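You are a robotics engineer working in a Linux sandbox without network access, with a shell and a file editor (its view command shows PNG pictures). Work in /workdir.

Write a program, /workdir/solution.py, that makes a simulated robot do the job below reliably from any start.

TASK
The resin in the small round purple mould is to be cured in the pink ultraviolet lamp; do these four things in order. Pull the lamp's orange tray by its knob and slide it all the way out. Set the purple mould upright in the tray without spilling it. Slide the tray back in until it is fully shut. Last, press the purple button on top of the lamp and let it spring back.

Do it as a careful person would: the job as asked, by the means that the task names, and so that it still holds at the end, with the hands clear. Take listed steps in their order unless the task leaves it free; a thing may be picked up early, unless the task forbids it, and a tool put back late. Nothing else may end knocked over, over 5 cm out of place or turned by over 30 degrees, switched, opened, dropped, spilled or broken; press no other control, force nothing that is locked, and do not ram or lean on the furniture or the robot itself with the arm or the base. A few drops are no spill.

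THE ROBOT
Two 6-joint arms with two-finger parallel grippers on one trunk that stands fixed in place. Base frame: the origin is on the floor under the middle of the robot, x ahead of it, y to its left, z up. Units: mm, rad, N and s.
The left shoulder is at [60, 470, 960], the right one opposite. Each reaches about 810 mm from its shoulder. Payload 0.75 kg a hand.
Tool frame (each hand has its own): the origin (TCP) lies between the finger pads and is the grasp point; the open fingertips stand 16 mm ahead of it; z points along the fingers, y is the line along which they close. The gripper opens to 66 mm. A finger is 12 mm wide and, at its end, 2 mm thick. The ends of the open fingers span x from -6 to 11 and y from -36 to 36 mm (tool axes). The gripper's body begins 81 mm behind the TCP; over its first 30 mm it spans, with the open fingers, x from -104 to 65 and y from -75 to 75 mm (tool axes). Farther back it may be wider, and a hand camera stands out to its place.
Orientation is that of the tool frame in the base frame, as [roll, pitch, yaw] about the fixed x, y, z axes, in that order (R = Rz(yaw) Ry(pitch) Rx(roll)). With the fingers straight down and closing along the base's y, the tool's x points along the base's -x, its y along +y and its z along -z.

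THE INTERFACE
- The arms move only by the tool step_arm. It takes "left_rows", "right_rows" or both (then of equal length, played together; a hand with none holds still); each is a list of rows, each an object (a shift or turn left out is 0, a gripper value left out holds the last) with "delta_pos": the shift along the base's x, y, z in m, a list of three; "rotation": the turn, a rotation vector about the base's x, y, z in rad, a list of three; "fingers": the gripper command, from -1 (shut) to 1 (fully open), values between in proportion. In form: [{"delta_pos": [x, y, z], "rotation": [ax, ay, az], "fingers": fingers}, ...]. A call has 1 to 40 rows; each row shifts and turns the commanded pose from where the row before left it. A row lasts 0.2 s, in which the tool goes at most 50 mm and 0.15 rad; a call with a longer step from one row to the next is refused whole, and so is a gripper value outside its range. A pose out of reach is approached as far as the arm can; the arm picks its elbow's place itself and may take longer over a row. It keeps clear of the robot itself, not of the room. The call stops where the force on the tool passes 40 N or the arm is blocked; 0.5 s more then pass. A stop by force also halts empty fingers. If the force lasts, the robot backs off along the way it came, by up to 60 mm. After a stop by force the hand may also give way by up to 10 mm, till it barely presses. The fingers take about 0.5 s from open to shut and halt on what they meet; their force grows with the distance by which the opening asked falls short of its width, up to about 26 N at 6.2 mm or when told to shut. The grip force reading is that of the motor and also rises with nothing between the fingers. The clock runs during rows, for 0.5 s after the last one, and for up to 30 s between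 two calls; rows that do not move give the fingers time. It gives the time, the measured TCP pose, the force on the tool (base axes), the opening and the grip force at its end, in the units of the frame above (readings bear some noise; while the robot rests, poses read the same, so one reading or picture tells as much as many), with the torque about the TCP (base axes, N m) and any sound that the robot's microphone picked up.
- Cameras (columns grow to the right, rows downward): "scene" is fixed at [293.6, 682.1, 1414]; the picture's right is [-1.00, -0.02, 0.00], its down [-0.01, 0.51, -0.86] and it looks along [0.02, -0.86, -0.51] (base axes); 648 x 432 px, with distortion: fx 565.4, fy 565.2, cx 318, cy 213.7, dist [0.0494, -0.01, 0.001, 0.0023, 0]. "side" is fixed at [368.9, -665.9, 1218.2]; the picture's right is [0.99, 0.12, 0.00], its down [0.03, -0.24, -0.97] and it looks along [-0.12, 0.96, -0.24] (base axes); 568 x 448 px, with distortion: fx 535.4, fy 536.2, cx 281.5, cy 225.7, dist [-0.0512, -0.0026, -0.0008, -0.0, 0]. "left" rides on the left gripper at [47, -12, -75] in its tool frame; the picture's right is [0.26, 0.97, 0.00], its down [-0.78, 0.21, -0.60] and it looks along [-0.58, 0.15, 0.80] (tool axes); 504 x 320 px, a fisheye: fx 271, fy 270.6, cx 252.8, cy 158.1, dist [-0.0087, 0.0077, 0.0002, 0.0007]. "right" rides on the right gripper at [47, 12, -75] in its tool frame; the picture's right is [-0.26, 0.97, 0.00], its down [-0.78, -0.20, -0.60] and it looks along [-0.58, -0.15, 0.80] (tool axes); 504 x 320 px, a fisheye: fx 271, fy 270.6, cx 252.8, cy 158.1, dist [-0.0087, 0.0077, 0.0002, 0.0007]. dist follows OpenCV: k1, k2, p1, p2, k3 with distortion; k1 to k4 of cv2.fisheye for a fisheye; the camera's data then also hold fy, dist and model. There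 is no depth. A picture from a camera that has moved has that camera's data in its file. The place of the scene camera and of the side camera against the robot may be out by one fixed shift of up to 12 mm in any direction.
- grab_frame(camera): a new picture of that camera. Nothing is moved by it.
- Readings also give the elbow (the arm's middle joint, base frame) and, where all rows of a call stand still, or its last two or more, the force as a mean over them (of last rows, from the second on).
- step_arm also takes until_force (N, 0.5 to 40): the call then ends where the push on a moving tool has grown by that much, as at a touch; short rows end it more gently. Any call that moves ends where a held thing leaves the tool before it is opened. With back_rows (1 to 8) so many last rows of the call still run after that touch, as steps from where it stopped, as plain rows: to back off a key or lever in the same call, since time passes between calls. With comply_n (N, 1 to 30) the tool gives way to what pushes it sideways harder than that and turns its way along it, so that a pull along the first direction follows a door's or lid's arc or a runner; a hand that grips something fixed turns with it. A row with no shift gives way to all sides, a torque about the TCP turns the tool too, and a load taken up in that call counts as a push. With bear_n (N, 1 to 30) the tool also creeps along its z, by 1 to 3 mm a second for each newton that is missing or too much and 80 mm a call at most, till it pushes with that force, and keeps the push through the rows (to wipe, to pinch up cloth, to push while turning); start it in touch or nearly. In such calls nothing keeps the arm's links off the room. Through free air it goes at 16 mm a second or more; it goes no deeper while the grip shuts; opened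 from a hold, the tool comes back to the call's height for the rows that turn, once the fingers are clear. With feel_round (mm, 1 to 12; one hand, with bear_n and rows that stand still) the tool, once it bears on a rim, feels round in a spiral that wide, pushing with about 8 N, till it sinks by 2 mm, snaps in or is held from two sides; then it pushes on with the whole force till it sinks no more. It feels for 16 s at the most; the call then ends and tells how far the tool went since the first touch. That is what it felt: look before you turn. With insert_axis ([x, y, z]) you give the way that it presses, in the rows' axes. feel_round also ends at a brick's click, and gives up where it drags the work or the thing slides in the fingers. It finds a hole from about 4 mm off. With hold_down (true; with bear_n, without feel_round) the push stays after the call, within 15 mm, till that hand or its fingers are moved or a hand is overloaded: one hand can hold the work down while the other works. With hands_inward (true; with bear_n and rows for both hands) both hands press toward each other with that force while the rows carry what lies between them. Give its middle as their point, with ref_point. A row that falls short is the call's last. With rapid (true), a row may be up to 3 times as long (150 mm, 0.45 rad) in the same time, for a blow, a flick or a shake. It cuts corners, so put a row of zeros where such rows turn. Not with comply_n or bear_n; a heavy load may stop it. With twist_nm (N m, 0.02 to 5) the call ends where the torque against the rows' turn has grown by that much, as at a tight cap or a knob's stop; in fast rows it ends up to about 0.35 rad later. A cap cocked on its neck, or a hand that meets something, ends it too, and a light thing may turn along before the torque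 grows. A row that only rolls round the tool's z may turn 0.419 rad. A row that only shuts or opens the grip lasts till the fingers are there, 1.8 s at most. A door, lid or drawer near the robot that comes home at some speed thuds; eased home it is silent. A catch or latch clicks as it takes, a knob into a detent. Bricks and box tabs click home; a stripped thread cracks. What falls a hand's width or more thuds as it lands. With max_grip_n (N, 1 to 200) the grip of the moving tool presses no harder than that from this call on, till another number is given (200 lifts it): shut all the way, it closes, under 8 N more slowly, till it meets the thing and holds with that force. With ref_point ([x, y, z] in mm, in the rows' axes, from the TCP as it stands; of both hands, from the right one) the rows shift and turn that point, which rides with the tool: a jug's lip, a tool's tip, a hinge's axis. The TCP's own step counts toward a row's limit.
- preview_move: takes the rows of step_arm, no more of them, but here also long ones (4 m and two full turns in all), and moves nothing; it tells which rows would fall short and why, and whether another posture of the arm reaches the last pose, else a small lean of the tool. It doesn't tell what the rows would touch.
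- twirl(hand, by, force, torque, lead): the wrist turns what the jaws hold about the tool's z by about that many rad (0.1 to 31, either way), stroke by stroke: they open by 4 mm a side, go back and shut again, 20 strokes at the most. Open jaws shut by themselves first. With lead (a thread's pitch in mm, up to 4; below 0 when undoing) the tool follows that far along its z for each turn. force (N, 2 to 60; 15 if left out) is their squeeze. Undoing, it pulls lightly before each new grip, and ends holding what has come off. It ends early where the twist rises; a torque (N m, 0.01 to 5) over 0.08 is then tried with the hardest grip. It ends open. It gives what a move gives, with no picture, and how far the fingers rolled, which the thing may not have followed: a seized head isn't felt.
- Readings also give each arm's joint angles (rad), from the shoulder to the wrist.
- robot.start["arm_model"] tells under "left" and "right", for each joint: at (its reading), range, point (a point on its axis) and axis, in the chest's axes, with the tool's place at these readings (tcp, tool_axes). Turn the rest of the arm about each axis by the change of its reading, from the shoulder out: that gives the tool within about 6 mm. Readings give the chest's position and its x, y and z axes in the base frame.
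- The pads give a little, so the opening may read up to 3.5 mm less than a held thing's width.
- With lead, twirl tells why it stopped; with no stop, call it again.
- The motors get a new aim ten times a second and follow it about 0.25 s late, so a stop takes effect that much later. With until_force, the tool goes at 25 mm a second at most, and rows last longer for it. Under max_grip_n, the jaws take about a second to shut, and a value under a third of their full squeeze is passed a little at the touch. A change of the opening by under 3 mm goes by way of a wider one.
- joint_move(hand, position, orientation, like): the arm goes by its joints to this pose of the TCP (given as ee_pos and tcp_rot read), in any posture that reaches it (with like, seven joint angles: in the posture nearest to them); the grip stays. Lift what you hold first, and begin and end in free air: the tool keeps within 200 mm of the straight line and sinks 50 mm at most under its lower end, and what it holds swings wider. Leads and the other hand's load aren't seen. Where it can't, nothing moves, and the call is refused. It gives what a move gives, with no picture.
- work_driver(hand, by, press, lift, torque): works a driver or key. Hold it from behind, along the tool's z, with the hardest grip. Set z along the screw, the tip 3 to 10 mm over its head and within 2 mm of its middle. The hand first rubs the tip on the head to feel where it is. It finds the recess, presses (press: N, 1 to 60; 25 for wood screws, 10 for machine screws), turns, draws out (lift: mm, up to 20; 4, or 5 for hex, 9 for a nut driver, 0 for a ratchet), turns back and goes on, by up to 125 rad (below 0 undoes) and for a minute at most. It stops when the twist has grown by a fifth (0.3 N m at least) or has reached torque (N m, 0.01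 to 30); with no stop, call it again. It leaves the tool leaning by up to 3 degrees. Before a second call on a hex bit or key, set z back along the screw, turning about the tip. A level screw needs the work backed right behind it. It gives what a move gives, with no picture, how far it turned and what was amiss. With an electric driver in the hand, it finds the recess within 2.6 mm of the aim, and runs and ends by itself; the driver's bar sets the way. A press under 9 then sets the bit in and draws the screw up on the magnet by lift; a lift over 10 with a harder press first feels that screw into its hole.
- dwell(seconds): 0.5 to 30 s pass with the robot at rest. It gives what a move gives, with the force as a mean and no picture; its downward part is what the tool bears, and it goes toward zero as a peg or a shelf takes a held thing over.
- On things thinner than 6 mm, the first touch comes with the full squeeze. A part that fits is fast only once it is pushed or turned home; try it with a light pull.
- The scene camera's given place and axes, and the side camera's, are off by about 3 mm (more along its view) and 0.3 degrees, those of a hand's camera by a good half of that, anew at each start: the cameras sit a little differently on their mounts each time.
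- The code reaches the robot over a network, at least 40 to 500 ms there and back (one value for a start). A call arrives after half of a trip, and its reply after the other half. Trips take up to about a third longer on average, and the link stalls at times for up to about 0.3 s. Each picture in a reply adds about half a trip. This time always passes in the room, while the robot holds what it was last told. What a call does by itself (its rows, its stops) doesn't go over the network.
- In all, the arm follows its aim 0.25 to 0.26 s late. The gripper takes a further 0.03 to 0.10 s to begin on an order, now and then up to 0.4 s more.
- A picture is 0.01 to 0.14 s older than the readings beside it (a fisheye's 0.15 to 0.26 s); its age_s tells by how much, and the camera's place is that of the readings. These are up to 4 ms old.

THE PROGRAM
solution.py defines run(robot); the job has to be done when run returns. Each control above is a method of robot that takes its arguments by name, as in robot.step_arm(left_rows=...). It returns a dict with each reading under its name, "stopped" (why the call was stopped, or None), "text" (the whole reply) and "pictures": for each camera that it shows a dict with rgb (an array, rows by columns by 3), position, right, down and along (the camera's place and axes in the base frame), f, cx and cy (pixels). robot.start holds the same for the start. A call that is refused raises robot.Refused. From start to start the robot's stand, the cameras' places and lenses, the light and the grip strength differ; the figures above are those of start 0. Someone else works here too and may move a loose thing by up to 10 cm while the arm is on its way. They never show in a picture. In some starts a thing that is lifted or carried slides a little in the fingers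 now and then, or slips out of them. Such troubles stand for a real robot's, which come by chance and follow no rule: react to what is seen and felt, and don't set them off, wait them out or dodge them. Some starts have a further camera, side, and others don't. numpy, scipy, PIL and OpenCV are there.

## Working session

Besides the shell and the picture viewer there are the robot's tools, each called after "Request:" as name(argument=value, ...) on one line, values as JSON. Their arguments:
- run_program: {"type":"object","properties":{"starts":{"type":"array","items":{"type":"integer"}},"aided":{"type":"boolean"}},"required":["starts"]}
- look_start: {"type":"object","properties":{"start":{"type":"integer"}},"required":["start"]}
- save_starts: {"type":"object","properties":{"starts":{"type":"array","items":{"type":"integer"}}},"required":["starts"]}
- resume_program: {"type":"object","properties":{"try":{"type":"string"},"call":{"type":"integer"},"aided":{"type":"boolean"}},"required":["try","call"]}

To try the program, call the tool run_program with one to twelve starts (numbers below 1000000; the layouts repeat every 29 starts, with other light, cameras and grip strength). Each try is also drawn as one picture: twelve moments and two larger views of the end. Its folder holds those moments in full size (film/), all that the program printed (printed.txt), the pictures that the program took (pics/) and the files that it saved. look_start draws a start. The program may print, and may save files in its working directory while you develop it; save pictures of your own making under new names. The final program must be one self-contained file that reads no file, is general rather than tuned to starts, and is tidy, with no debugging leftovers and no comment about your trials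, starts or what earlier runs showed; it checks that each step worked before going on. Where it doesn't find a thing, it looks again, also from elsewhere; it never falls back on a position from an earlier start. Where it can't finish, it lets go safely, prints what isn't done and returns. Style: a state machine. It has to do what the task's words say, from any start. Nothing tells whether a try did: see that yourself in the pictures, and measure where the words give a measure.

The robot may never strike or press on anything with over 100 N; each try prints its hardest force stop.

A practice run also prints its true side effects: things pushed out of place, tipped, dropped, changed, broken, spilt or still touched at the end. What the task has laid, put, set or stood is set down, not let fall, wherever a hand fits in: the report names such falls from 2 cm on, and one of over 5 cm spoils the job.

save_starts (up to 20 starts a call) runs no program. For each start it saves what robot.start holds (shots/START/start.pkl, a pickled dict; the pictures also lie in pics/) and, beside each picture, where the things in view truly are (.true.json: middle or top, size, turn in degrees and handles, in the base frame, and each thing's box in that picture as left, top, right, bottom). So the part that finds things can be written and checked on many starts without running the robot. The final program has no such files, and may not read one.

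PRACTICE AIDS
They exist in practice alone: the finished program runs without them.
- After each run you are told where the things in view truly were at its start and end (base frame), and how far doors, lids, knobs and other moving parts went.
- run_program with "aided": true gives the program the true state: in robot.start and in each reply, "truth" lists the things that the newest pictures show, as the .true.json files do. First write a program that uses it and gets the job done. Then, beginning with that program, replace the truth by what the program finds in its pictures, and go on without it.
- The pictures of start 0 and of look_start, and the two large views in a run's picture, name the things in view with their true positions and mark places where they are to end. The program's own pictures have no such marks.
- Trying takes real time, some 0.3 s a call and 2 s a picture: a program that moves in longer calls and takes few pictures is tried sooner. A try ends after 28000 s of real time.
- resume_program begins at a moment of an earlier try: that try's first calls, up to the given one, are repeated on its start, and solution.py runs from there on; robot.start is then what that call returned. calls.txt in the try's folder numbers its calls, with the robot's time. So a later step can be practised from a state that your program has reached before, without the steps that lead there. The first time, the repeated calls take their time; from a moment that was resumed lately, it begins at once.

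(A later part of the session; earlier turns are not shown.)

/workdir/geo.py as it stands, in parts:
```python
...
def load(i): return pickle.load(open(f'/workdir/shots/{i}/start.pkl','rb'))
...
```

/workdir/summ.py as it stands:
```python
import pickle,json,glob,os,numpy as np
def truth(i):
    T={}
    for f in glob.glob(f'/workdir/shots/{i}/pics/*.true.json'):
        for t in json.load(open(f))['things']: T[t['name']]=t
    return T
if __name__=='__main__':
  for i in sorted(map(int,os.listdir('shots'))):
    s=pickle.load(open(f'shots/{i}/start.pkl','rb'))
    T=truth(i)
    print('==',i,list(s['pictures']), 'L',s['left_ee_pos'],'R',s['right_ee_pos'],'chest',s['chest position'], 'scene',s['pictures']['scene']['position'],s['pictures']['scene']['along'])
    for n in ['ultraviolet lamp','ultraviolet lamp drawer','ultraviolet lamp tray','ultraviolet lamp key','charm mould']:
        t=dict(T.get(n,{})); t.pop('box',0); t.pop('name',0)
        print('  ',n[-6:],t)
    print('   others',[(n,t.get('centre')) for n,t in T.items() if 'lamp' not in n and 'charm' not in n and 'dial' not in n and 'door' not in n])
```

View /tmp/a.png

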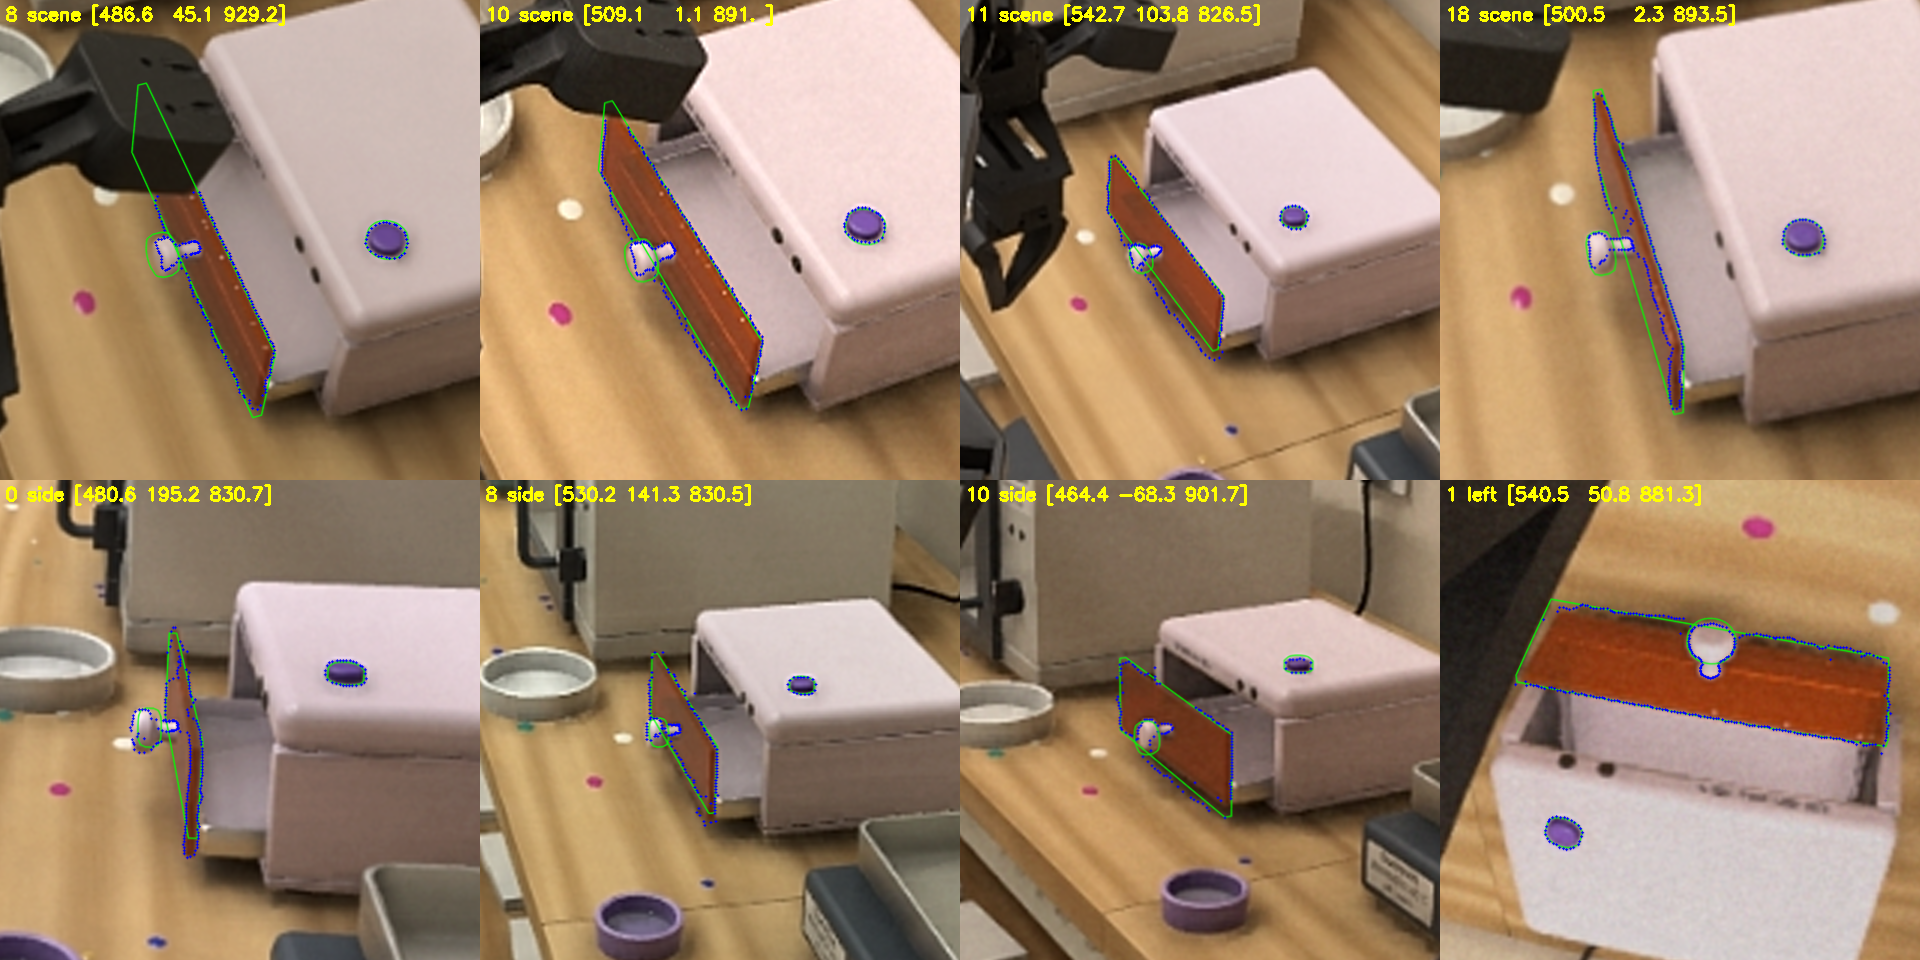

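```bash
cd /workdir; ls; ls dev runs; cat dev/p1_head.py
```

```text
dev
geo.py
pics
runs
shots
solution.py
start0
summ.py
dev:
clr.py
col.py
e1.py
e2.py
fit0.py
fit1.py
kin.py
ov.py
p1_head.py
p2_vision.py
rect.py
rect2.py
rect3.py
t_survey.py
vis0.py
xlib.py

runs:
003_start0
004_start0
"""Cure the purple mould in the ultraviolet lamp.

A state machine pulls the lamp's tray out, sets the mould in it, shuts the tray
and presses the button.  Things are found by fitting their known shapes to
colour outlines in the pictures.  A fit in a hand camera's picture also shows
how far that hand truly leans from its reading, so every fine move is aimed by
the camera of the hand that makes it.

Units are mm, degrees and N.  The lamp's own frame has its origin on the bench
under the middle of its front, x into the lamp, y to the left and z up.
"""
import itertools
from dataclasses import dataclass, replace

import cv2
import numpy as np
from scipy.spatial.transform import Rotation

UP = np.array([0.0, 0.0, 1.0])


class Trouble(Exception):
    """A step did not work."""


# ------------------------------------------------------------------ geometry

def unit(v):
    return v / (np.linalg.norm(v, axis=-1, keepdims=True) + 1e-12)


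def turn(vector):
    """The rotation matrix of a rotation vector in degrees."""
    return cv2.Rodrigues(np.radians(np.asarray(vector, float)))[0]


def turn_vector(matrix):
    return Rotation.from_matrix(matrix).as_rotvec(degrees=True)


def attitude(heading, lean, flipped=False):
    """Tool axes for fingers that point down, lean towards a heading and close level.

    The hand camera is under the leaning hand, or over it if the hand is flipped.
    """
    down = np.diag([1.0, -1.0, -1.0] if flipped else [-1.0, 1.0, -1.0])
    return turn(heading * UP) @ turn([0, -lean, 0]) @ down


def box(xs, ys, zs):
    return np.array(list(itertools.product(xs, ys, zs)), float)


def lathe(profile):
    """Points of a round body about z, from its (radius, height) profile."""
    a = np.linspace(0, 2 * np.pi, 36, endpoint=False)
    return np.vstack([np.c_[r * np.cos(a), r * np.sin(a), np.full(a.size, z)] for r, z in profile])


# -------------------------------------------------------------------- shapes

TRAVEL = 110.0
TRAY_FLOOR = 16.0
TRAY_LIP = 28.0
TRAY_HALF_WIDTH = 80.0
KNOB = np.array([-22.0, 0.0, 40.0])
KNOB_WIDTH = 22.0
BUTTON = np.array([35.0, -60.0, 101.5])
BUTTON_STROKE = 3.0
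MOULD_RADIUS = 26.2
MOULD_HEIGHT = 18.0

PANEL_SHAPE = box([-6, -1.5], [-85.5, 85.5], [14.2, 67.7])
KNOB_SHAPE = KNOB + lathe([(7, -6), (9.8, -4.8), (10.9, -2), (10.9, 2), (9.8, 4.8), (7, 6)])[:, [2, 0, 1]]
BUTTON_SHAPE = BUTTON + lathe([(9, -6.5), (9, -1.5), (7.5, 0)])
MOULD_SHAPE = lathe([(MOULD_RADIUS - 1, 0), (MOULD_RADIUS, 1),
                     (MOULD_RADIUS, MOULD_HEIGHT - 1), (MOULD_RADIUS - 1, MOULD_HEIGHT)])


@dataclass(frozen=True)
class Lamp:
    """Where the lamp stands and how far its tray is out."""
    origin: np.ndarray
    yaw: float
    out: float

    @property
    def axes(self):
        return turn(self.yaw * UP)

    def to_base(self, points):
        return np.asarray(points, float) @ self.axes.T + self.origin

    def to_own(self, points):
        return (np.asarray(points, float) - self.origin) @ self.axes

    def on_tray(self, points):
        return self.to_base(np.asarray(points, float) - [self.out, 0, 0])

    def shapes(self):
        return {"panel": self.on_tray(PANEL_SHAPE), "knob": self.on_tray(KNOB_SHAPE),
                "button": self.to_base(BUTTON_SHAPE)}
```

```bash
cd /workdir; cat dev/p2_vision.py; cat dev/ov.py; cat dev/t_survey.py
```

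```text
# -------------------------------------------------------------------- vision

class Picture:
    """One camera picture, sorted into colours, with the camera's geometry.

    pivot is the point about which the camera may be turned off its reading,
    skew the best guess of that turn and slack how unsure the guess is.
    """

    def __init__(self, shot, pivot=None, skew=(0, 0, 0), slack=0.3):
        self.position = np.array(shot["position"], float)
        self.pivot = self.position if pivot is None else pivot
        self.skew, self.slack = np.array(skew, float), slack
        u, _, vt = np.linalg.svd(np.array([shot["right"], shot["down"], shot["along"]], float).T)
        self.axes = u @ vt
        self.focal = float(shot["f"])
        self.matrix = np.array([[self.focal, 0, shot["cx"]],
                                [0, shot.get("fy", self.focal), shot["cy"]], [0, 0, 1]], float)
        self.lens = cv2.fisheye if shot.get("model") == "fisheye" else cv2
        self.distortion = np.array(shot.get("dist", np.zeros(4)), float)

        rgb = np.asarray(shot["rgb"], np.float32)
        self.light = (rgb / 255) ** 2.2
        soft = cv2.GaussianBlur(rgb, (0, 0), 0.8) + 6
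        red, blue = np.log(soft[..., 0] / soft[..., 1]), np.log(soft[..., 2] / soft[..., 1])
        lit = soft.max(axis=2) > 62
        # Wood, walls and greys share one level of magenta, which sets the white balance.
        magenta = red + 0.6 * blue
        plain = lit & (blue < -0.2) & (red < 0.36) & (soft[..., 1] > 90)
        if plain.mean() > 0.01:
            magenta -= np.median(magenta[plain])
        self.dark = ~lit
        self.pale = lit & (blue > -0.17) & (blue < 0.15) & (red < 0.35)
        self.masks = {"panel": lit & (red > 0.36) & (blue < -0.15) & (magenta > 0.1),
                      "knob": self.pale & (magenta > 0.03),
                      "button": lit & (blue > 0.27) & (magenta > 0.35) & (red < 0.55),
                      "mould": lit & (blue > 0.04) & (magenta > 0.17) & (red < 0.45)}

    def place(self, skew=None):
        """The camera's position and axes once it is turned by skew."""
        rotation = turn(self.skew if skew is None else skew)
        return self.pivot + rotation @ (self.position - self.pivot), rotation @ self.axes

    def local(self, points, skew=None):
        position, axes = self.place(skew)
        return (points - position) @ axes

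    def rays(self, pixels):
        """Unit rays through pixels, in the camera's axes."""
        flat = self.lens.undistortPoints(np.array(pixels, float).reshape(-1, 1, 2),
                                         self.matrix, self.distortion).reshape(-1, 2)
        return unit(np.c_[flat, np.ones(len(flat))])

    def sight_line(self, pixel):
        position, axes = self.place()
        return position, axes @ self.rays(pixel)[0]

    def sample(self, mask, points, skew=None):
        """The mask's value at each point's pixel; False outside the picture."""
        local = self.local(points.reshape(-1, 3), skew)
        pixels = self.lens.projectPoints(local.reshape(-1, 1, 3), np.zeros(3), np.zeros(3),
                                         self.matrix, self.distortion)[0].reshape(-1, 2)
        u, v = np.clip(np.round(pixels), -1, mask.shape[::-1]).astype(int).T
        ahead = unit(local)[:, 2] > 0.5
        return (np.pad(mask, 1)[v + 1, u + 1] & ahead).reshape(points.shape[:-1])

    def blobs(self, colour, smallest=15):
        """Each patch of a colour as (mask, middle pixel), the largest first."""
        count, labels, stats, middles = cv2.connectedComponentsWithStats(self.masks[colour].astype(np.uint8))
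        order = sorted(range(1, count), key=lambda i: -stats[i, cv2.CC_STAT_AREA])
        return [(labels == i, middles[i]) for i in order[:25] if stats[i, cv2.CC_STAT_AREA] >= smallest]

    def outline(self, mask):
        """Rays through a mask's rim, found to a fraction of a pixel.

        Stretches along the picture's border or the black robot are left out.
        """
        mask = mask.astype(np.uint8)
        contours = cv2.findContours(mask, cv2.RETR_EXTERNAL, cv2.CHAIN_APPROX_NONE)[0]
        rim = np.vstack(contours).reshape(-1, 2) if contours else np.zeros((0, 2), int)
        rim = rim[((rim > 3) & (rim < np.array(mask.shape[::-1]) - 4)).all(axis=1)]
        if len(rim) == 0:
            return np.zeros((0, 3))
        rim = rim[::len(rim) // 400 + 1]
        rows, columns = np.gradient(cv2.GaussianBlur(mask.astype(np.float32), (0, 0), 1.5))
        normals = -unit(np.c_[columns[rim[:, 1], rim[:, 0]], rows[rim[:, 1], rim[:, 0]]])
        rim = rim + 0.5 * normals
        steps = np.arange(-3, 3.1, 0.5)
        for _ in range(2):
            grid = (rim[:, None] + steps[:, None] * normals[:, None]).astype(np.float32)
            profile = cv2.remap(self.light, grid, None, cv2.INTER_LINEAR, borderMode=cv2.BORDER_REPLICATE)
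            inside, outside = profile[:, :2].mean(1, keepdims=True), profile[:, -2:].mean(1, keepdims=True)
            contrast = inside - outside
            share = ((profile - outside) * contrast).sum(2) / ((contrast ** 2).sum(2) + 1e-9)
            rim = rim + normals * (np.clip(share, 0, 1).mean(1, keepdims=True) - 0.5) * 0.5 * steps.size
        rim = rim[outside[:, 0].max(axis=1) > (65 / 255) ** 2.2]
        return self.rays(rim) if len(rim) else np.zeros((0, 3))

    def misses(self, shape, rays, skew=None):
        """By how many pixels each ray passes outside a convex shape's silhouette."""
        corners = unit(self.local(shape, skew))
        middle = unit(corners.mean(axis=0))
        across = unit(np.cross(middle, [0.0, 1.0, 0.0]))
        flat = corners @ np.c_[across, np.cross(middle, across)] / (corners @ middle)[:, None]
        hull = corners[cv2.convexHull(np.float32(flat * 1000), returnPoints=False)[:, 0]]
        sides = unit(np.cross(hull, np.roll(hull, -1, axis=0)))
        sides *= -np.sign(sides @ middle)[:, None]
        return (rays @ sides.T).max(axis=1) * self.focal

    def outline_near(self, colour, shape, gate, skew=None):
        """The outline of the patches that lie about where a shape is expected and are not too large for it."""
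        local = self.local(shape, skew)
        span = np.linalg.norm(np.ptp(shape, axis=0)) / np.linalg.norm(local.mean(axis=0)) * self.focal
        mask = np.zeros(self.dark.shape, bool)
        for blob, middle in self.blobs(colour, min(max(0.004 * span ** 2, 12), 80)):
            if blob.sum() < span ** 2 and self.misses(shape, self.rays(middle), skew)[0] < gate:
                mask |= blob
        return self.outline(mask)


def fit(picture, shapes_of, outlines, start, prior, slack, scales):
    """Robust least squares of shapes on outlines.

    The last three values are the camera's skew and the rest go to shapes_of.
    Returns the values and, for each shape, which outline points they explain.
    """
    def misses(values):
        shapes = shapes_of(values[:-3])
        return [picture.misses(shapes[name], rays, values[-3:]) for name, rays in outlines.items()]

    values, stiffness = np.array(start, float), 4.0 / np.asarray(slack, float) ** 2
    for scale in scales:
        now = np.concatenate(misses(values))
        slopes = np.array([(np.concatenate(misses(values + step)) - now) / 0.02
                           for step in 0.02 * np.eye(values.size)])
        weighted = slopes / (1 + (now / scale) ** 2) ** (1 if scale > 2 else 2)
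        values -= np.linalg.solve(weighted @ slopes.T + np.diag(stiffness),
                                  weighted @ now + stiffness * (values - prior))
    return values, {name: np.abs(miss) < 1.5 for name, miss in zip(outlines, misses(values))}


ROUGH = (30, 20, 12, 8, 5, 3, 3)
FINE = (12, 8, 5, 3, 3, 2, 1.5, 1.2, 1.2, 1.2)


@dataclass(frozen=True)
class Sighting:
    """What a fit found, the camera's skew and the names of the parts that it saw."""
    thing: object
    skew: np.ndarray
    parts: frozenset


def fit_lamp(picture, guess, yaw_slack, out_slack):
    """Refines a guess of the lamp on the panel, the knob and the button; None if they don't match."""
    def lamp_of(values):
        return Lamp(values[:3], values[3], values[4])

    prior = values = np.r_[guess.origin, guess.yaw, guess.out, picture.skew]
    slack = np.r_[30, 30, 30, yaw_slack, out_slack, [picture.slack] * 3]
    for names, gate, scales in ((("panel", "button"), 40, ROUGH), (("panel", "button", "knob"), 12, FINE)):
        shapes = lamp_of(values).shapes()
        outlines = {name: picture.outline_near(name, shapes[name], gate, values[-3:]) for name in names}
        outlines = {name: rays for name, rays in outlines.items() if len(rays) >= 8}
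        if not outlines:
            return None
        values, hits = fit(picture, lambda v: lamp_of(v).shapes(), outlines, values, prior, slack, scales)
    parts = frozenset(name for name, hit in hits.items() if hit.mean() > 0.5)
    if not parts or np.linalg.norm(values[-3:]) > 12:
        return None
    return Sighting(lamp_of(values), values[-3:], parts)


def search_lamp(picture):
    """Looks for the lamp anywhere in a picture: a purple button on a pale lid, behind an orange panel."""
    panel = box([-4], np.linspace(-80, 80, 9), [32, 48, 63])
    lid = box([15, 75, 135], [-85, -30, 30, 85], [95])
    yaws, outs = np.arange(-45, 46, 7.5), np.arange(0, TRAVEL + 1, 10)
    best_score, best = 0, None
    for _, middle in picture.blobs("button")[:8]:
        position, line = picture.sight_line(middle)
        ranges = np.geomspace(150, 1800, 70)
        buttons = position + ranges[:, None] * line
        for yaw in yaws:
            axes = turn(yaw * UP)
            origins = buttons - axes @ BUTTON
            lids = origins[:, None] + lid @ axes.T
            for i in np.flatnonzero(picture.sample(picture.pale | picture.dark, lids).mean(axis=1) > 0.7):
                points = origins[i] + (panel - outs[:, None, None] * [1, 0, 0]) @ axes.T
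                orange = picture.sample(picture.masks["panel"], points).mean(axis=1)
                hidden = picture.sample(picture.dark, points).mean(axis=1)
                scores = np.where(orange > 0.35, (2 * orange + hidden - 1) / ranges[i], 0)
                if scores.max() > best_score:
                    best_score, best = scores.max(), Lamp(origins[i], yaw, outs[scores.argmax()])
    seen = best and fit_lamp(picture, best, 20, 30)
    return seen if seen and {"panel", "button"} <= seen.parts else None


def fit_mould(picture, blob, guess, slack=40):
    """Fits the upright mould to a purple patch; the sighting holds the middle of its foot."""
    rays = picture.outline(blob)
    if len(rays) < 25:
        return None
    prior = np.r_[guess, picture.skew]
    values, hits = fit(picture, lambda foot: {"mould": MOULD_SHAPE + foot}, {"mould": rays}, prior, prior,
                       np.r_[[slack] * 3, [picture.slack] * 3], ROUGH + FINE[-4:])
    explained = rays[hits["mould"]]
    if len(explained) < 0.55 * len(rays):
        return None
    # Only an outline that goes well round the mould tells its distance.
    middle = unit(picture.local(values[:3] + UP * MOULD_HEIGHT / 2, values[-3:]))
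    if np.linalg.norm(unit(explained - middle).mean(axis=0)) > 0.75:
        return None
    return Sighting(values[:3], values[-3:], frozenset(hits))


def search_mould(picture, level, tolerance):
    """Looks for the mould anywhere in a picture, with its foot near a given height."""
    for blob, middle in picture.blobs("mould", 120):
        position, line = picture.sight_line(middle)
        if line[2] > -0.1:
            continue
        guess = position + line * (level + MOULD_HEIGHT / 2 - position[2]) / line[2] - UP * MOULD_HEIGHT / 2
        seen = fit_mould(picture, blob, guess)
        if seen and abs(seen.thing[2] - level) < tolerance:
            return seen
    return None


import sys,time,pickle; sys.path.insert(0,'/workdir')
exec(open('/workdir/dev/p1_head.py').read()+open('/workdir/dev/p2_vision.py').read())
np.set_printoptions(precision=1,suppress=True,linewidth=200)
def pix(p,loc): return p.lens.projectPoints(np.array(loc,float).reshape(-1,1,3),np.zeros(3),np.zeros(3),p.matrix,p.distortion)[0].reshape(-1,2)
def draw(p,shapes,skew=None,k=3,half=None,centre=None,label='',pts=True):
    im=cv2.resize((255*p.light**(1/2.2)).astype('u1'),None,fx=k,fy=k,interpolation=cv2.INTER_CUBIC)
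    for name,S in shapes.items():
        c=unit(p.local(S,skew)); q=c[:,:2]/c[:,2:]; h=c[cv2.convexHull(np.float32(q*1000),returnPoints=False)[:,0]]
        q=np.concatenate([a*(1-np.linspace(0,1,12)[:,None])+b*np.linspace(0,1,12)[:,None] for a,b in zip(h,np.roll(h,-1,0))])
        cv2.polylines(im,[np.int32(((pix(p,q)+.5)*k-.5)*16)],True,(0,255,0),1,cv2.LINE_AA,4)
        if pts and name in p.masks:
            r=p.outline_near(name,S,12,skew)
            if len(r):
                for u in pix(p,r): cv2.circle(im,tuple(np.int32((u+.5)*k)),1,(0,0,255),-1)
    if half:
        u=pix(p,p.local(centre,skew))[0]*k; im=cv2.getRectSubPix(im,(2*half*k,2*half*k),tuple(map(float,u)))
    cv2.putText(im,label,(5,20),0,.6,(255,255,0),2)
    return im
def sheet(ims,n,path='/tmp/a.png'):
    H=max(i.shape[0] for i in ims);W=max(i.shape[1] for i in ims)
    ims=[np.pad(i,((0,H-i.shape[0]),(0,W-i.shape[1]),(0,0))) for i in ims]
    while len(ims)%n: ims.append(ims[0]*0)
    cv2.imwrite(path,np.vstack([np.hstack(ims[j:j+n]) for j in range(0,len(ims),n)])[...,::-1])
import sys,time,pickle; sys.path.insert(0,'/workdir')
from summ import truth
exec(open('/workdir/dev/p1_head.py').read()+open('/workdir/dev/p2_vision.py').read())
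np.set_printoptions(precision=1,suppress=True,linewidth=200)
import collections; E=collections.defaultdict(list); t0=time.time()
for i in range(40):
    s=pickle.load(open(f'/workdir/shots/{i}/start.pkl','rb')); T=truth(i)
    O=np.array(T['ultraviolet lamp']['centre'])+[-75,0,-47]; M=np.array(T['charm mould']['centre'])-[0,0,9]
    for c,shot in s['pictures'].items():
        hand=c in('left','right')
        p=Picture(shot,np.array(s[c+'_ee_pos']),slack=4) if hand else Picture(shot)
        a=search_lamp(p); b=search_mould(p,860,60)
        E[c,'lamp'].append(np.r_[a.thing.origin-O,a.thing.yaw,a.thing.out-30] if a else np.full(5,np.nan))
        E[c,'mould'].append(b.thing-M if b else np.full(3,np.nan))
print((time.time()-t0)/160)
for k,v in sorted(E.items()):
    v=np.array(v); ok=~np.isnan(v[:,0]); print(k,ok.sum(),'mean',np.nanmean(v,0),'std',np.nanstd(v,0),'max',np.nanmax(np.abs(v),0),'missed',np.flatnonzero(~ok) if ok.sum()>28 else '', 'bad',np.flatnonzero(np.abs(v).max(1)>30))
```

```bash
cd /workdir; cat dev/xlib.py dev/e2.py; cat dev/kin.py; cat dev/clr.py; cat summ.py geo.py
```

```text
import numpy as np, pickle, time
from scipy.spatial.transform import Rotation as Rot
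np.set_printoptions(precision=1,suppress=True,linewidth=200)
def att(az,tilt,roll=0):
    return (Rot.from_euler('z',az,degrees=True)*Rot.from_euler('y',-tilt,degrees=True)).as_matrix()@np.diag([-1.,1,-1])@Rot.from_euler('z',roll,degrees=True).as_matrix()
class X:
    def __init__(s,robot):
        s.r=robot; s.last=robot.start; s.log=[('start',robot.start,None)]
        s.cmd={h:s.pose(h) for h in('left','right')}
    def pose(s,h):
        return np.array(s.last[h+'_ee_pos'],float),Rot.from_euler('xyz',s.last[h+'_tcp_rot']).as_matrix()
    def rec(s,tag,r,h=None):
        if 'left_ee_pos' in r: s.last=r
        s.log.append((tag,r,dict(s.cmd)))
        if h:
            p,R=s.pose(h); c,C=s.cmd[h]
            print(len(s.log)-1,tag,h,'t',r['time_s'],'p',p,'err',p-c,'rot',np.degrees(Rot.from_matrix(R@C.T).as_rotvec()),'F',r[h+'_contact_force'],'w',r[h+'_grip_width'],r[h+'_gripper_force'],r['stopped'],list(r.get('pictures',{})))
        return r
    def go(s,h,p=None,R=None,f=None,step=30,hold=0,tag='go',**k):
        c,C=s.cmd[h]
        p=c if p is None else np.array(p,float); R=C if R is None else R
        w=Rot.from_matrix(R@C.T).as_rotvec()
        n=int(max(1,np.ceil(np.linalg.norm(p-c)/step),np.ceil(np.linalg.norm(w)/.12)))
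        rows=[dict(delta_pos=list((p-c)/n/1000),rotation=list(w/n)) for _ in range(n)]+[dict(delta_pos=[0,0,0]) for _ in range(hold)]
        if f is not None: rows[0]['fingers']=f
        s.cmd[h]=(p,R)
        return s.rec(tag,s.r.step_arm(**{h+'_rows':rows},**k),h)
    def pic(s,*cams,tag='pic'):
        for c in cams: r=s.rec(tag+':'+c,s.r.grab_frame(camera=c))
        return r
    def save(s):
        pickle.dump([(t,dict(r),c) for t,r,c in s.log],open('log.pkl','wb'))
def run(robot):
    x=X(robot)
    def fine(h,p,R=None,n=2):
        x.go(h,p,R)
        for i in range(n):
            x.go(h,x.cmd[h][0]+np.array(p)-x.pose(h)[0])
    try:
        x.go('right',[300,-250,1100])
        x.go('left',[290,120,1010],att(0,35)); x.pic('left')
        x.go('left',[330,120,960]); x.pic('left')
        fine('left',[380,120,935]); x.pic('left')
        fine('left',[408,120,905]); x.pic('left','side','scene')
        x.go('left',f=-1,hold=3,max_grip_n=20); x.pic('left','side')
        for i in range(10):
            x.go('left',x.cmd['left'][0]-[10,0,0],step=5,hold=2)
        x.pic('left','side','scene')
        x.go('left',x.cmd['left'][0]+[8,0,0])
        x.go('left',f=1,hold=3)
        x.go('left',x.cmd['left'][0]+[-30,0,30]); x.pic('left')
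        x.go('left',[240,120,1000]); x.pic('left')
        x.go('left',[300,120,1050],att(0,10)); x.pic('left')
        x.go('left',[360,120,1020],att(0,-10)); x.pic('left')
        x.go('left',[330,200,1030],att(-45,10)); x.pic('left')
        x.go('left',[280,280,1100],att(0,0)); x.pic('side','scene')
        x.go('right',[340,0,1020],att(50,25)); x.pic('right')
        x.go('right',[380,20,990],att(70,25)); x.pic('right')
        x.go('right',[400,-20,960],att(90,30)); x.pic('right')
        x.go('right',[330,-100,1080],att(20,25)); 
        x.go('right',R=att(20,25,-90)); x.go('right',R=att(20,25,-179)); x.pic('right','side')
        print(x.last['text'])
        x.go('right',[400,60,1020]); x.pic('right','side','scene')
        print(x.last['text'])
    finally: x.save()
import numpy as np, pickle
from scipy.spatial.transform import Rotation as Rot
np.set_printoptions(precision=2,suppress=True,linewidth=200)
def fk(M,q):
    R=np.eye(3); t=np.zeros(3); ax=[];pt=[]
    for j in range(7):
        a=np.array(M['axis'][j]);p=np.array(M['point'][j])
        ax.append(R@a); pt.append(R@p+t)
        if not a.any(): continue
        Q=Rot.from_rotvec(a/np.linalg.norm(a)*(q[j]-M['at'][j])).as_matrix()
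        t=R@(p-Q@p)+t; R=R@Q
    P=R@M['tcp']+t
    J=np.array([np.r_[np.cross(a,P-p),a] for a,p in zip(ax,pt)]).T[:,[0,1,3,4,5,6]]
    return P+[0,0,960],R@np.array(M['tool_axes']).T,J
if __name__=='__main__':
    L=pickle.load(open('/workdir/runs/004_start0/log.pkl','rb')); M=L[0][1]['arm_model']; prev={h:np.array(L[0][1][h+'_joint angles']) for h in M}; pc=None
    for i,(t,r,c) in enumerate(L):
        if t!='go': continue
        for h in M:
            q=np.array(r[h+'_joint angles']); dq=(q-prev[h])[[0,1,3,4,5,6]]; prev[h]=q
            if np.abs(dq).max()<.008 or 19<i<27: continue
            P,R,J=fk(M[h],q); p=np.array(r[h+'_ee_pos']); Rr=Rot.from_euler('xyz',r[h+'_tcp_rot']).as_matrix()
            e=np.r_[c[h][0]-p,Rot.from_matrix(c[h][1]@Rr.T).as_rotvec()]
            print(i,h[0],''.join('+' if d>.004 else '-' if d<-.004 else '0' for d in dq),np.degrees(np.linalg.solve(J,e)),np.linalg.norm(P-p).round(1))
import numpy as np, itertools
from xlib import att
def hullpts(V,n=9):
    V=np.array(V,float); t=np.linspace(0,1,n)[:,None]
    return np.vstack([a*(1-t)+b*t for a,b in itertools.combinations(V,2)])
def box(x,y,z): return [(a,b,c) for a in x for b in y for c in z]
def hand(w,side):
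    P={}
    for s in(1,-1):
        secs=[(16,-6,7,2),(-38,-24,25,26),(-50,-28,28,26),(-77,-20,20,26)]
        q=[]
        for a,b in zip(secs,secs[1:]): q.append(hullpts([(x,s*(w/2+y),c[0]) for c in(a,b) for x in c[1:3] for y in(0,c[3])],12))
        P['f%+d'%s]=np.vstack(q)
    P['rail']=hullpts(box([-21,21],[-75,75],[-77,-100]),20)
    P['cam']=hullpts(box([35,65],[side*12-14,side*12+14],[-68,-95]))
    P['mount']=hullpts(box([-104,-55],[-22,22],[-92,-135]))
    return P
OB={'panel':([-116,-86,14],[-111.5,86,68]),'lid':([0,-100,8],[150,100,95]),'lipR':([-110,-83,14],[18,-80,28]),'lipL':([-110,80,14],[18,83,28]),'key':([26,-69,95],[44,-51,102])}
def dist(P,o):
    lo,hi=map(np.array,o); d=np.maximum(lo-P,P-hi)
    return (np.linalg.norm(np.maximum(d,0),axis=1)+np.minimum(d.max(1),0)).min()
def clear(H,R,T):
    return min((dist(p@R.T+T,o),k,n) for k,p in H.items() for n,o in OB.items())
if __name__=='__main__':
  H=hand(62,1)
  for name,O in[('A',(465,120)),('C',(515,70)),('B',(515,20))]:
    for flip in(0,180):
      for lim in (595,585):
        best=[]
        for th in(10,15,20,25,30,35,40,45):
          for ph in(-10,0,10,20,30,40,50):
            R=att(ph,th,flip)
            for dx in(-68,-62,-56,-50,-44,-38):
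              for dy in(-30,-38):
                T=np.array([dx,dy,16+13.])-R@[0,0,8]
                W=T+[O[0],O[1],860]-200*R[:,2]-[60,-470,960]; r=np.linalg.norm(W)
                if r<lim and r>lim-15: best.append((clear(H,R,T),th,ph,dx,dy,round(r)))
        best.sort(reverse=True); print(name,flip,lim,[(round(float(b[0][0]),1),)+b[0][1:]+b[1:] for b in best[:3]])
import pickle,json,glob,os,numpy as np
def truth(i):
    T={}
    for f in glob.glob(f'/workdir/shots/{i}/pics/*.true.json'):
        for t in json.load(open(f))['things']: T[t['name']]=t
    return T
if __name__=='__main__':
  for i in sorted(map(int,os.listdir('shots'))):
    s=pickle.load(open(f'shots/{i}/start.pkl','rb'))
    T=truth(i)
    print('==',i,list(s['pictures']), 'L',s['left_ee_pos'],'R',s['right_ee_pos'],'chest',s['chest position'], 'scene',s['pictures']['scene']['position'],s['pictures']['scene']['along'])
    for n in ['ultraviolet lamp','ultraviolet lamp drawer','ultraviolet lamp tray','ultraviolet lamp key','charm mould']:
        t=dict(T.get(n,{})); t.pop('box',0); t.pop('name',0)
        print('  ',n[-6:],t)
    print('   others',[(n,t.get('centre')) for n,t in T.items() if 'lamp' not in n and 'charm' not in n and 'dial' not in n and 'door' not in n])
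import numpy as np, cv2, pickle
def project(p,P):
    P=np.atleast_2d(np.asarray(P,float))
    R=np.array([p['right'],p['down'],p['along']],float)
    Q=(P-np.array(p['position']))@R.T
    d=np.array(p['dist'],float)
    if p['model']=='fisheye':
        r=np.hypot(Q[:,0],Q[:,1]); th=np.arctan2(r,Q[:,2])
        td=th*(1+d[0]*th**2+d[1]*th**4+d[2]*th**6+d[3]*th**8)
        x=Q[:,0]/np.maximum(r,1e-9)*td; y=Q[:,1]/np.maximum(r,1e-9)*td
    else:
        a=Q[:,0]/Q[:,2]; b=Q[:,1]/Q[:,2]; r2=a*a+b*b
        k=1+d[0]*r2+d[1]*r2**2+d[4]*r2**3
        x=a*k+2*d[2]*a*b+d[3]*(r2+2*a*a); y=b*k+d[2]*(r2+2*b*b)+2*d[3]*a*b
    return np.c_[p['f']*x+p['cx'],p['fy']*y+p['cy']]
def load(i): return pickle.load(open(f'/workdir/shots/{i}/start.pkl','rb'))
def crop(p,P,half,scale):
    u,v=project(p,P)[0]
    im=cv2.getRectSubPix(p['rgb'],(2*half,2*half),(float(u),float(v)))
    return cv2.resize(im,None,fx=scale,fy=scale,interpolation=cv2.INTER_CUBIC)
```

View /workdir/start0/pics/000_scene.png

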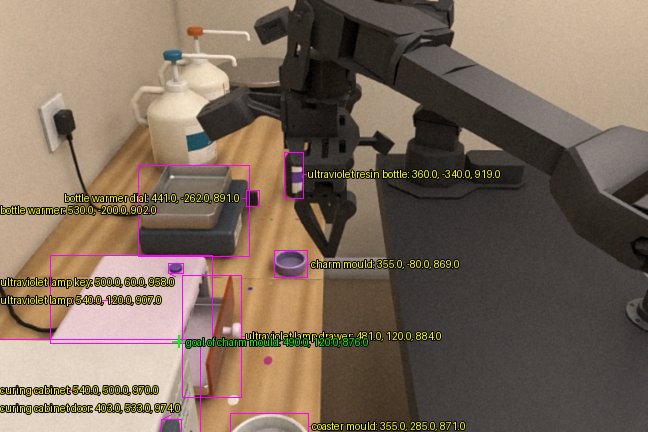

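```bash
cd /workdir; python dev/t_survey.py; python - <<'E'
import pickle
L=pickle.load(open('/workdir/runs/004_start0/log.pkl','rb'))
for i,(t,r,c) in enumerate(L):
    if t.startswith('pic'): print(i,t,end='; ')
print(L[0][1]['arm_model']['left']); print(L[0][1].keys()); print(L[2][1]['text'])
from summ import truth
for k,v in truth(0).items(): print(v)
E
```

```text
0.3336357116699219
('left', 'lamp') 16 mean [19.5  9.  21.4  0.2  4.7] std [ 6.2 14.3  8.8  3.   2.4] max [27.4 30.8 32.9  5.5  9.2] missed  bad [ 1 27 31]
('left', 'mould') 32 mean [-0.1 -1.6 -2. ] std [12.   8.9  7.4] max [34.  18.3 15.2] missed [ 1  6 14 23 27 30 37 39] bad [12]
('right', 'lamp') 15 mean [  4.2 -12.7  22.5   0.    0.3] std [21.2 10.7  6.5  2.6  5.9] max [43.7 34.6 34.6  5.3 12.5] missed  bad [ 8 20 27 30 34]
('right', 'mould') 40 mean [ 1.7 -3.4 -5.3] std [13.3 11.6  7.8] max [33.5 28.4 19.9] missed [] bad [18]
('scene', 'lamp') 40 mean [-0.6  0.   2.2 -0.  -0.2] std [16.7 41.6 39.6  0.6  3.8] max [ 77.8 232.3 214.3   2.5  19.6] missed [] bad [ 8 10 11 18 26 35 37 38 39]
('scene', 'mould') 38 mean [ 1.9  2.1 -6.5] std [ 6.5 11.5 12.2] max [14.6 33.8 55.2] missed [19 25] bad [ 8 18]
('side', 'lamp') 38 mean [-2.8 -1.1  4.1 -0.1 -0.7] std [15.8 31.  14.2  1.   3.6] max [53.8 90.3 41.7  4.7 15.9] missed [16 37] bad [ 0  8 10 19 25 32 35]
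('side', 'mould') 40 mean [ 9.8 -2.8  1.7] std [34.1 24.3  3.4] max [131.8  86.3   9.5] missed [] bad [13 27 31]
3 pic:left; 5 pic:left; 9 pic:left; 13 pic:left; 14 pic:side; 15 pic:scene; 17 pic:left; 18 pic:side; 29 pic:left; 30 pic:side; 31 pic:scene; 35 pic:left; 37 pic:left; 39 pic:left; 41 pic:left; 43 pic:left; 45 pic:side; 46 pic:scene; 48 pic:right; 50 pic:right; 52 pic:right; 56 pic:right; 57 pic:side; 59 pic:right; 60 pic:side; 61 pic:scene; {'at': [0.85905, 0.0075, 0.0, 1.36991, 0.00035, 1.77517, 0.85696], 'range': [[-3.05433, 3.05433], [-1.81514, 1.22173], [0.0, 0.0], [0.03491, 3.10669], [-3.05433, 3.05433], [-1.8326, 2.19911], [-3.05433, 3.05433]], 'point': [[60.0, 470.0, -48.0], [60.0, 470.0, 0.0], [60.0, 470.0, 0.0], [100.4, 423.2, 299.5], [228.5, 274.6, 338.0], [292.6, 200.3, 357.2], [291.9, 201.1, 252.5]], 'axis': [[0.0, 0.0, -1.0], [0.7573, 0.6531, 0.0], [0.0, 0.0, 0.0], [0.7573, 0.6531, 0.0], [-0.6409, 0.7432, -0.1922], [0.7573, 0.653, -0.0004], [0.0075, -0.008, 0.9999]], 'slides': [False, False, False, False, False, False, False], 'tcp': [291.2, 201.8, 157.5], 'tool_axes': [[-1.0, 0.0014, 0.0067], [0.0014, 1.0, 0.008], [-0.0067, 0.008, -0.9999]]}
dict_keys(['stopped', 'text', 'time_s', 'left_ee_pos', 'left_tcp_rot', 'left_contact_force', 'left_wrist_torque', 'left_grip_width', 'left_gripper_force', 'left_joint angles', 'left_elbow', 'right_ee_pos', 'right_tcp_rot', 'right_contact_force', 'right_wrist_torque', 'right_grip_width', 'right_gripper_force', 'right_joint angles', 'right_elbow', 'chest position', 'chest axes', 'pictures', 'arm_model'])
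time_s: 3.9
left_ee_pos: [288.9, 122.6, 1015.1]
left_tcp_rot: [-3.13, 0.616, -3.136]
left_contact_force: [0.6, -1.9, 6.1]
left_wrist_torque: [0.32, 0.16, 0.25]
left_grip_width: 66.0
left_gripper_force: 0.0
left_joint angles: [1.253, 0.049, 0.0, 1.787, -0.637, 1.162, 1.471]
left_elbow: [83.0, 399.0, 1257.0]
right_ee_pos: [301.2, -249.2, 1097.7]
right_tcp_rot: [-3.124, -0.023, -3.14]
right_contact_force: [9.1, 9.3, 5.4]
right_wrist_torque: [-0.21, 0.09, -0.06]
right_grip_width: 66.0
right_gripper_force: 0.0
right_joint angles: [0.738, -0.082, 0.0, 1.541, 0.003, 1.712, 0.737]
right_elbow: [86.0, -446.8, 1264.0]
left joints allow a turn about the tool's z of: [4.538, -1.571]
chest position: [0.1, 0.0, 960.1]
chest axes: [[1.0, 0.0, 0.0], [0.0, 1.0, 0.0], [0.0, 0.0, 1.0]]
{'name': 'ultraviolet lamp drawer', 'centre': [481.0, 120.0, 884.0], 'handles': [[411.0, 120.0, 900.0]], 'moves': 'slides', 'axis': [-1.0, 0.0, 0.0], 'now': 30.0, 'shut_open': [0.0, 110.0], 'box': [141, 116, 221, 176]}
{'name': 'charm mould', 'centre': [355.0, -80.0, 869.0], 'size': [54.0, 53.0, 18.0], 'yaw': -90.0, 'tilt': 0, 'foot_top_z': [860.0, 878.0], 'box': [16, 25, 61, 75]}
{'name': 'ultraviolet lamp tray', 'top': [490.0, 120.0, 876.0], 'size': [140.0, 90.0], 'yaw': -90.0}
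{'name': 'ultraviolet lamp key', 'centre': [500.0, 60.0, 958.0], 'handles': [[500.0, 60.0, 962.0]], 'moves': 'slides', 'axis': [0.0, 0.0, -1.0], 'now': -0.0, 'shut_open': [0.0, 3.0]}
{'name': 'curing cabinet dial', 'centre': [401.0, 370.0, 940.0], 'handles': [[395.0, 370.0, 940.0]], 'moves': 'turns', 'axis': [1.0, 0.0, 0.0], 'pivot': [410.0, 370.0, 940.0], 'now': 0.0, 'shut_open': [0.0, 90.0]}
{'name': 'coaster mould', 'centre': [355.0, 285.0, 871.0], 'size': [96.0, 94.0, 22.0], 'yaw': -90.0, 'tilt': 0, 'foot_top_z': [860.0, 882.0], 'box': [255, 51, 333, 127]}
{'name': 'lid', 'centre': [360.0, -340.0, 973.0], 'size': [24.0, 24.0, 16.0], 'yaw': -90.0, 'tilt': 0, 'foot_top_z': [965.0, 981.0]}
{'name': 'ultraviolet lamp', 'centre': [540.0, 120.0, 907.0], 'size': [200.0, 150.0, 95.0], 'yaw': -90.0, 'tilt': 0, 'foot_top_z': [860.0, 955.0], 'box': [107, 146, 227, 253]}
{'name': 'bottle warmer dial', 'centre': [441.0, -262.0, 891.0], 'handles': [[435.0, -262.0, 891.0]], 'moves': 'turns', 'axis': [1.0, 0.0, 0.0], 'pivot': [450.0, -262.0, 891.0], 'now': 0.0, 'shut_open': [0.0, 90.0], 'box': [-43, 87, -24, 109]}
{'name': 'ultraviolet resin bottle', 'centre': [360.0, -340.0, 919.0], 'size': [44.0, 44.0, 118.0], 'yaw': -90.0, 'tilt': 0, 'foot_top_z': [860.0, 978.0]}
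{'name': 'bottle warmer', 'centre': [530.0, -200.0, 902.0], 'size': [200.0, 160.0, 85.0], 'yaw': -90.0, 'tilt': 0, 'foot_top_z': [860.0, 945.0], 'box': [-50, 81, 52, 208]}
{'name': 'curing cabinet door', 'centre': [403.0, 533.0, 974.0], 'handles': [[368.0, 432.0, 975.0]], 'moves': 'turns', 'axis': [0.0, 0.0, -1.0], 'pivot': [402.0, 668.0, 960.0], 'now': 0.0, 'shut_open': [0.0, 105.0], 'box': [356, 137, 525, 278]}
{'name': 'curing cabinet', 'centre': [540.0, 500.0, 970.0], 'size': [340.0, 260.0, 220.0], 'yaw': -90.0, 'tilt': 0, 'foot_top_z': [860.0, 1080.0], 'box': [261, 131, 487, 344]}
```

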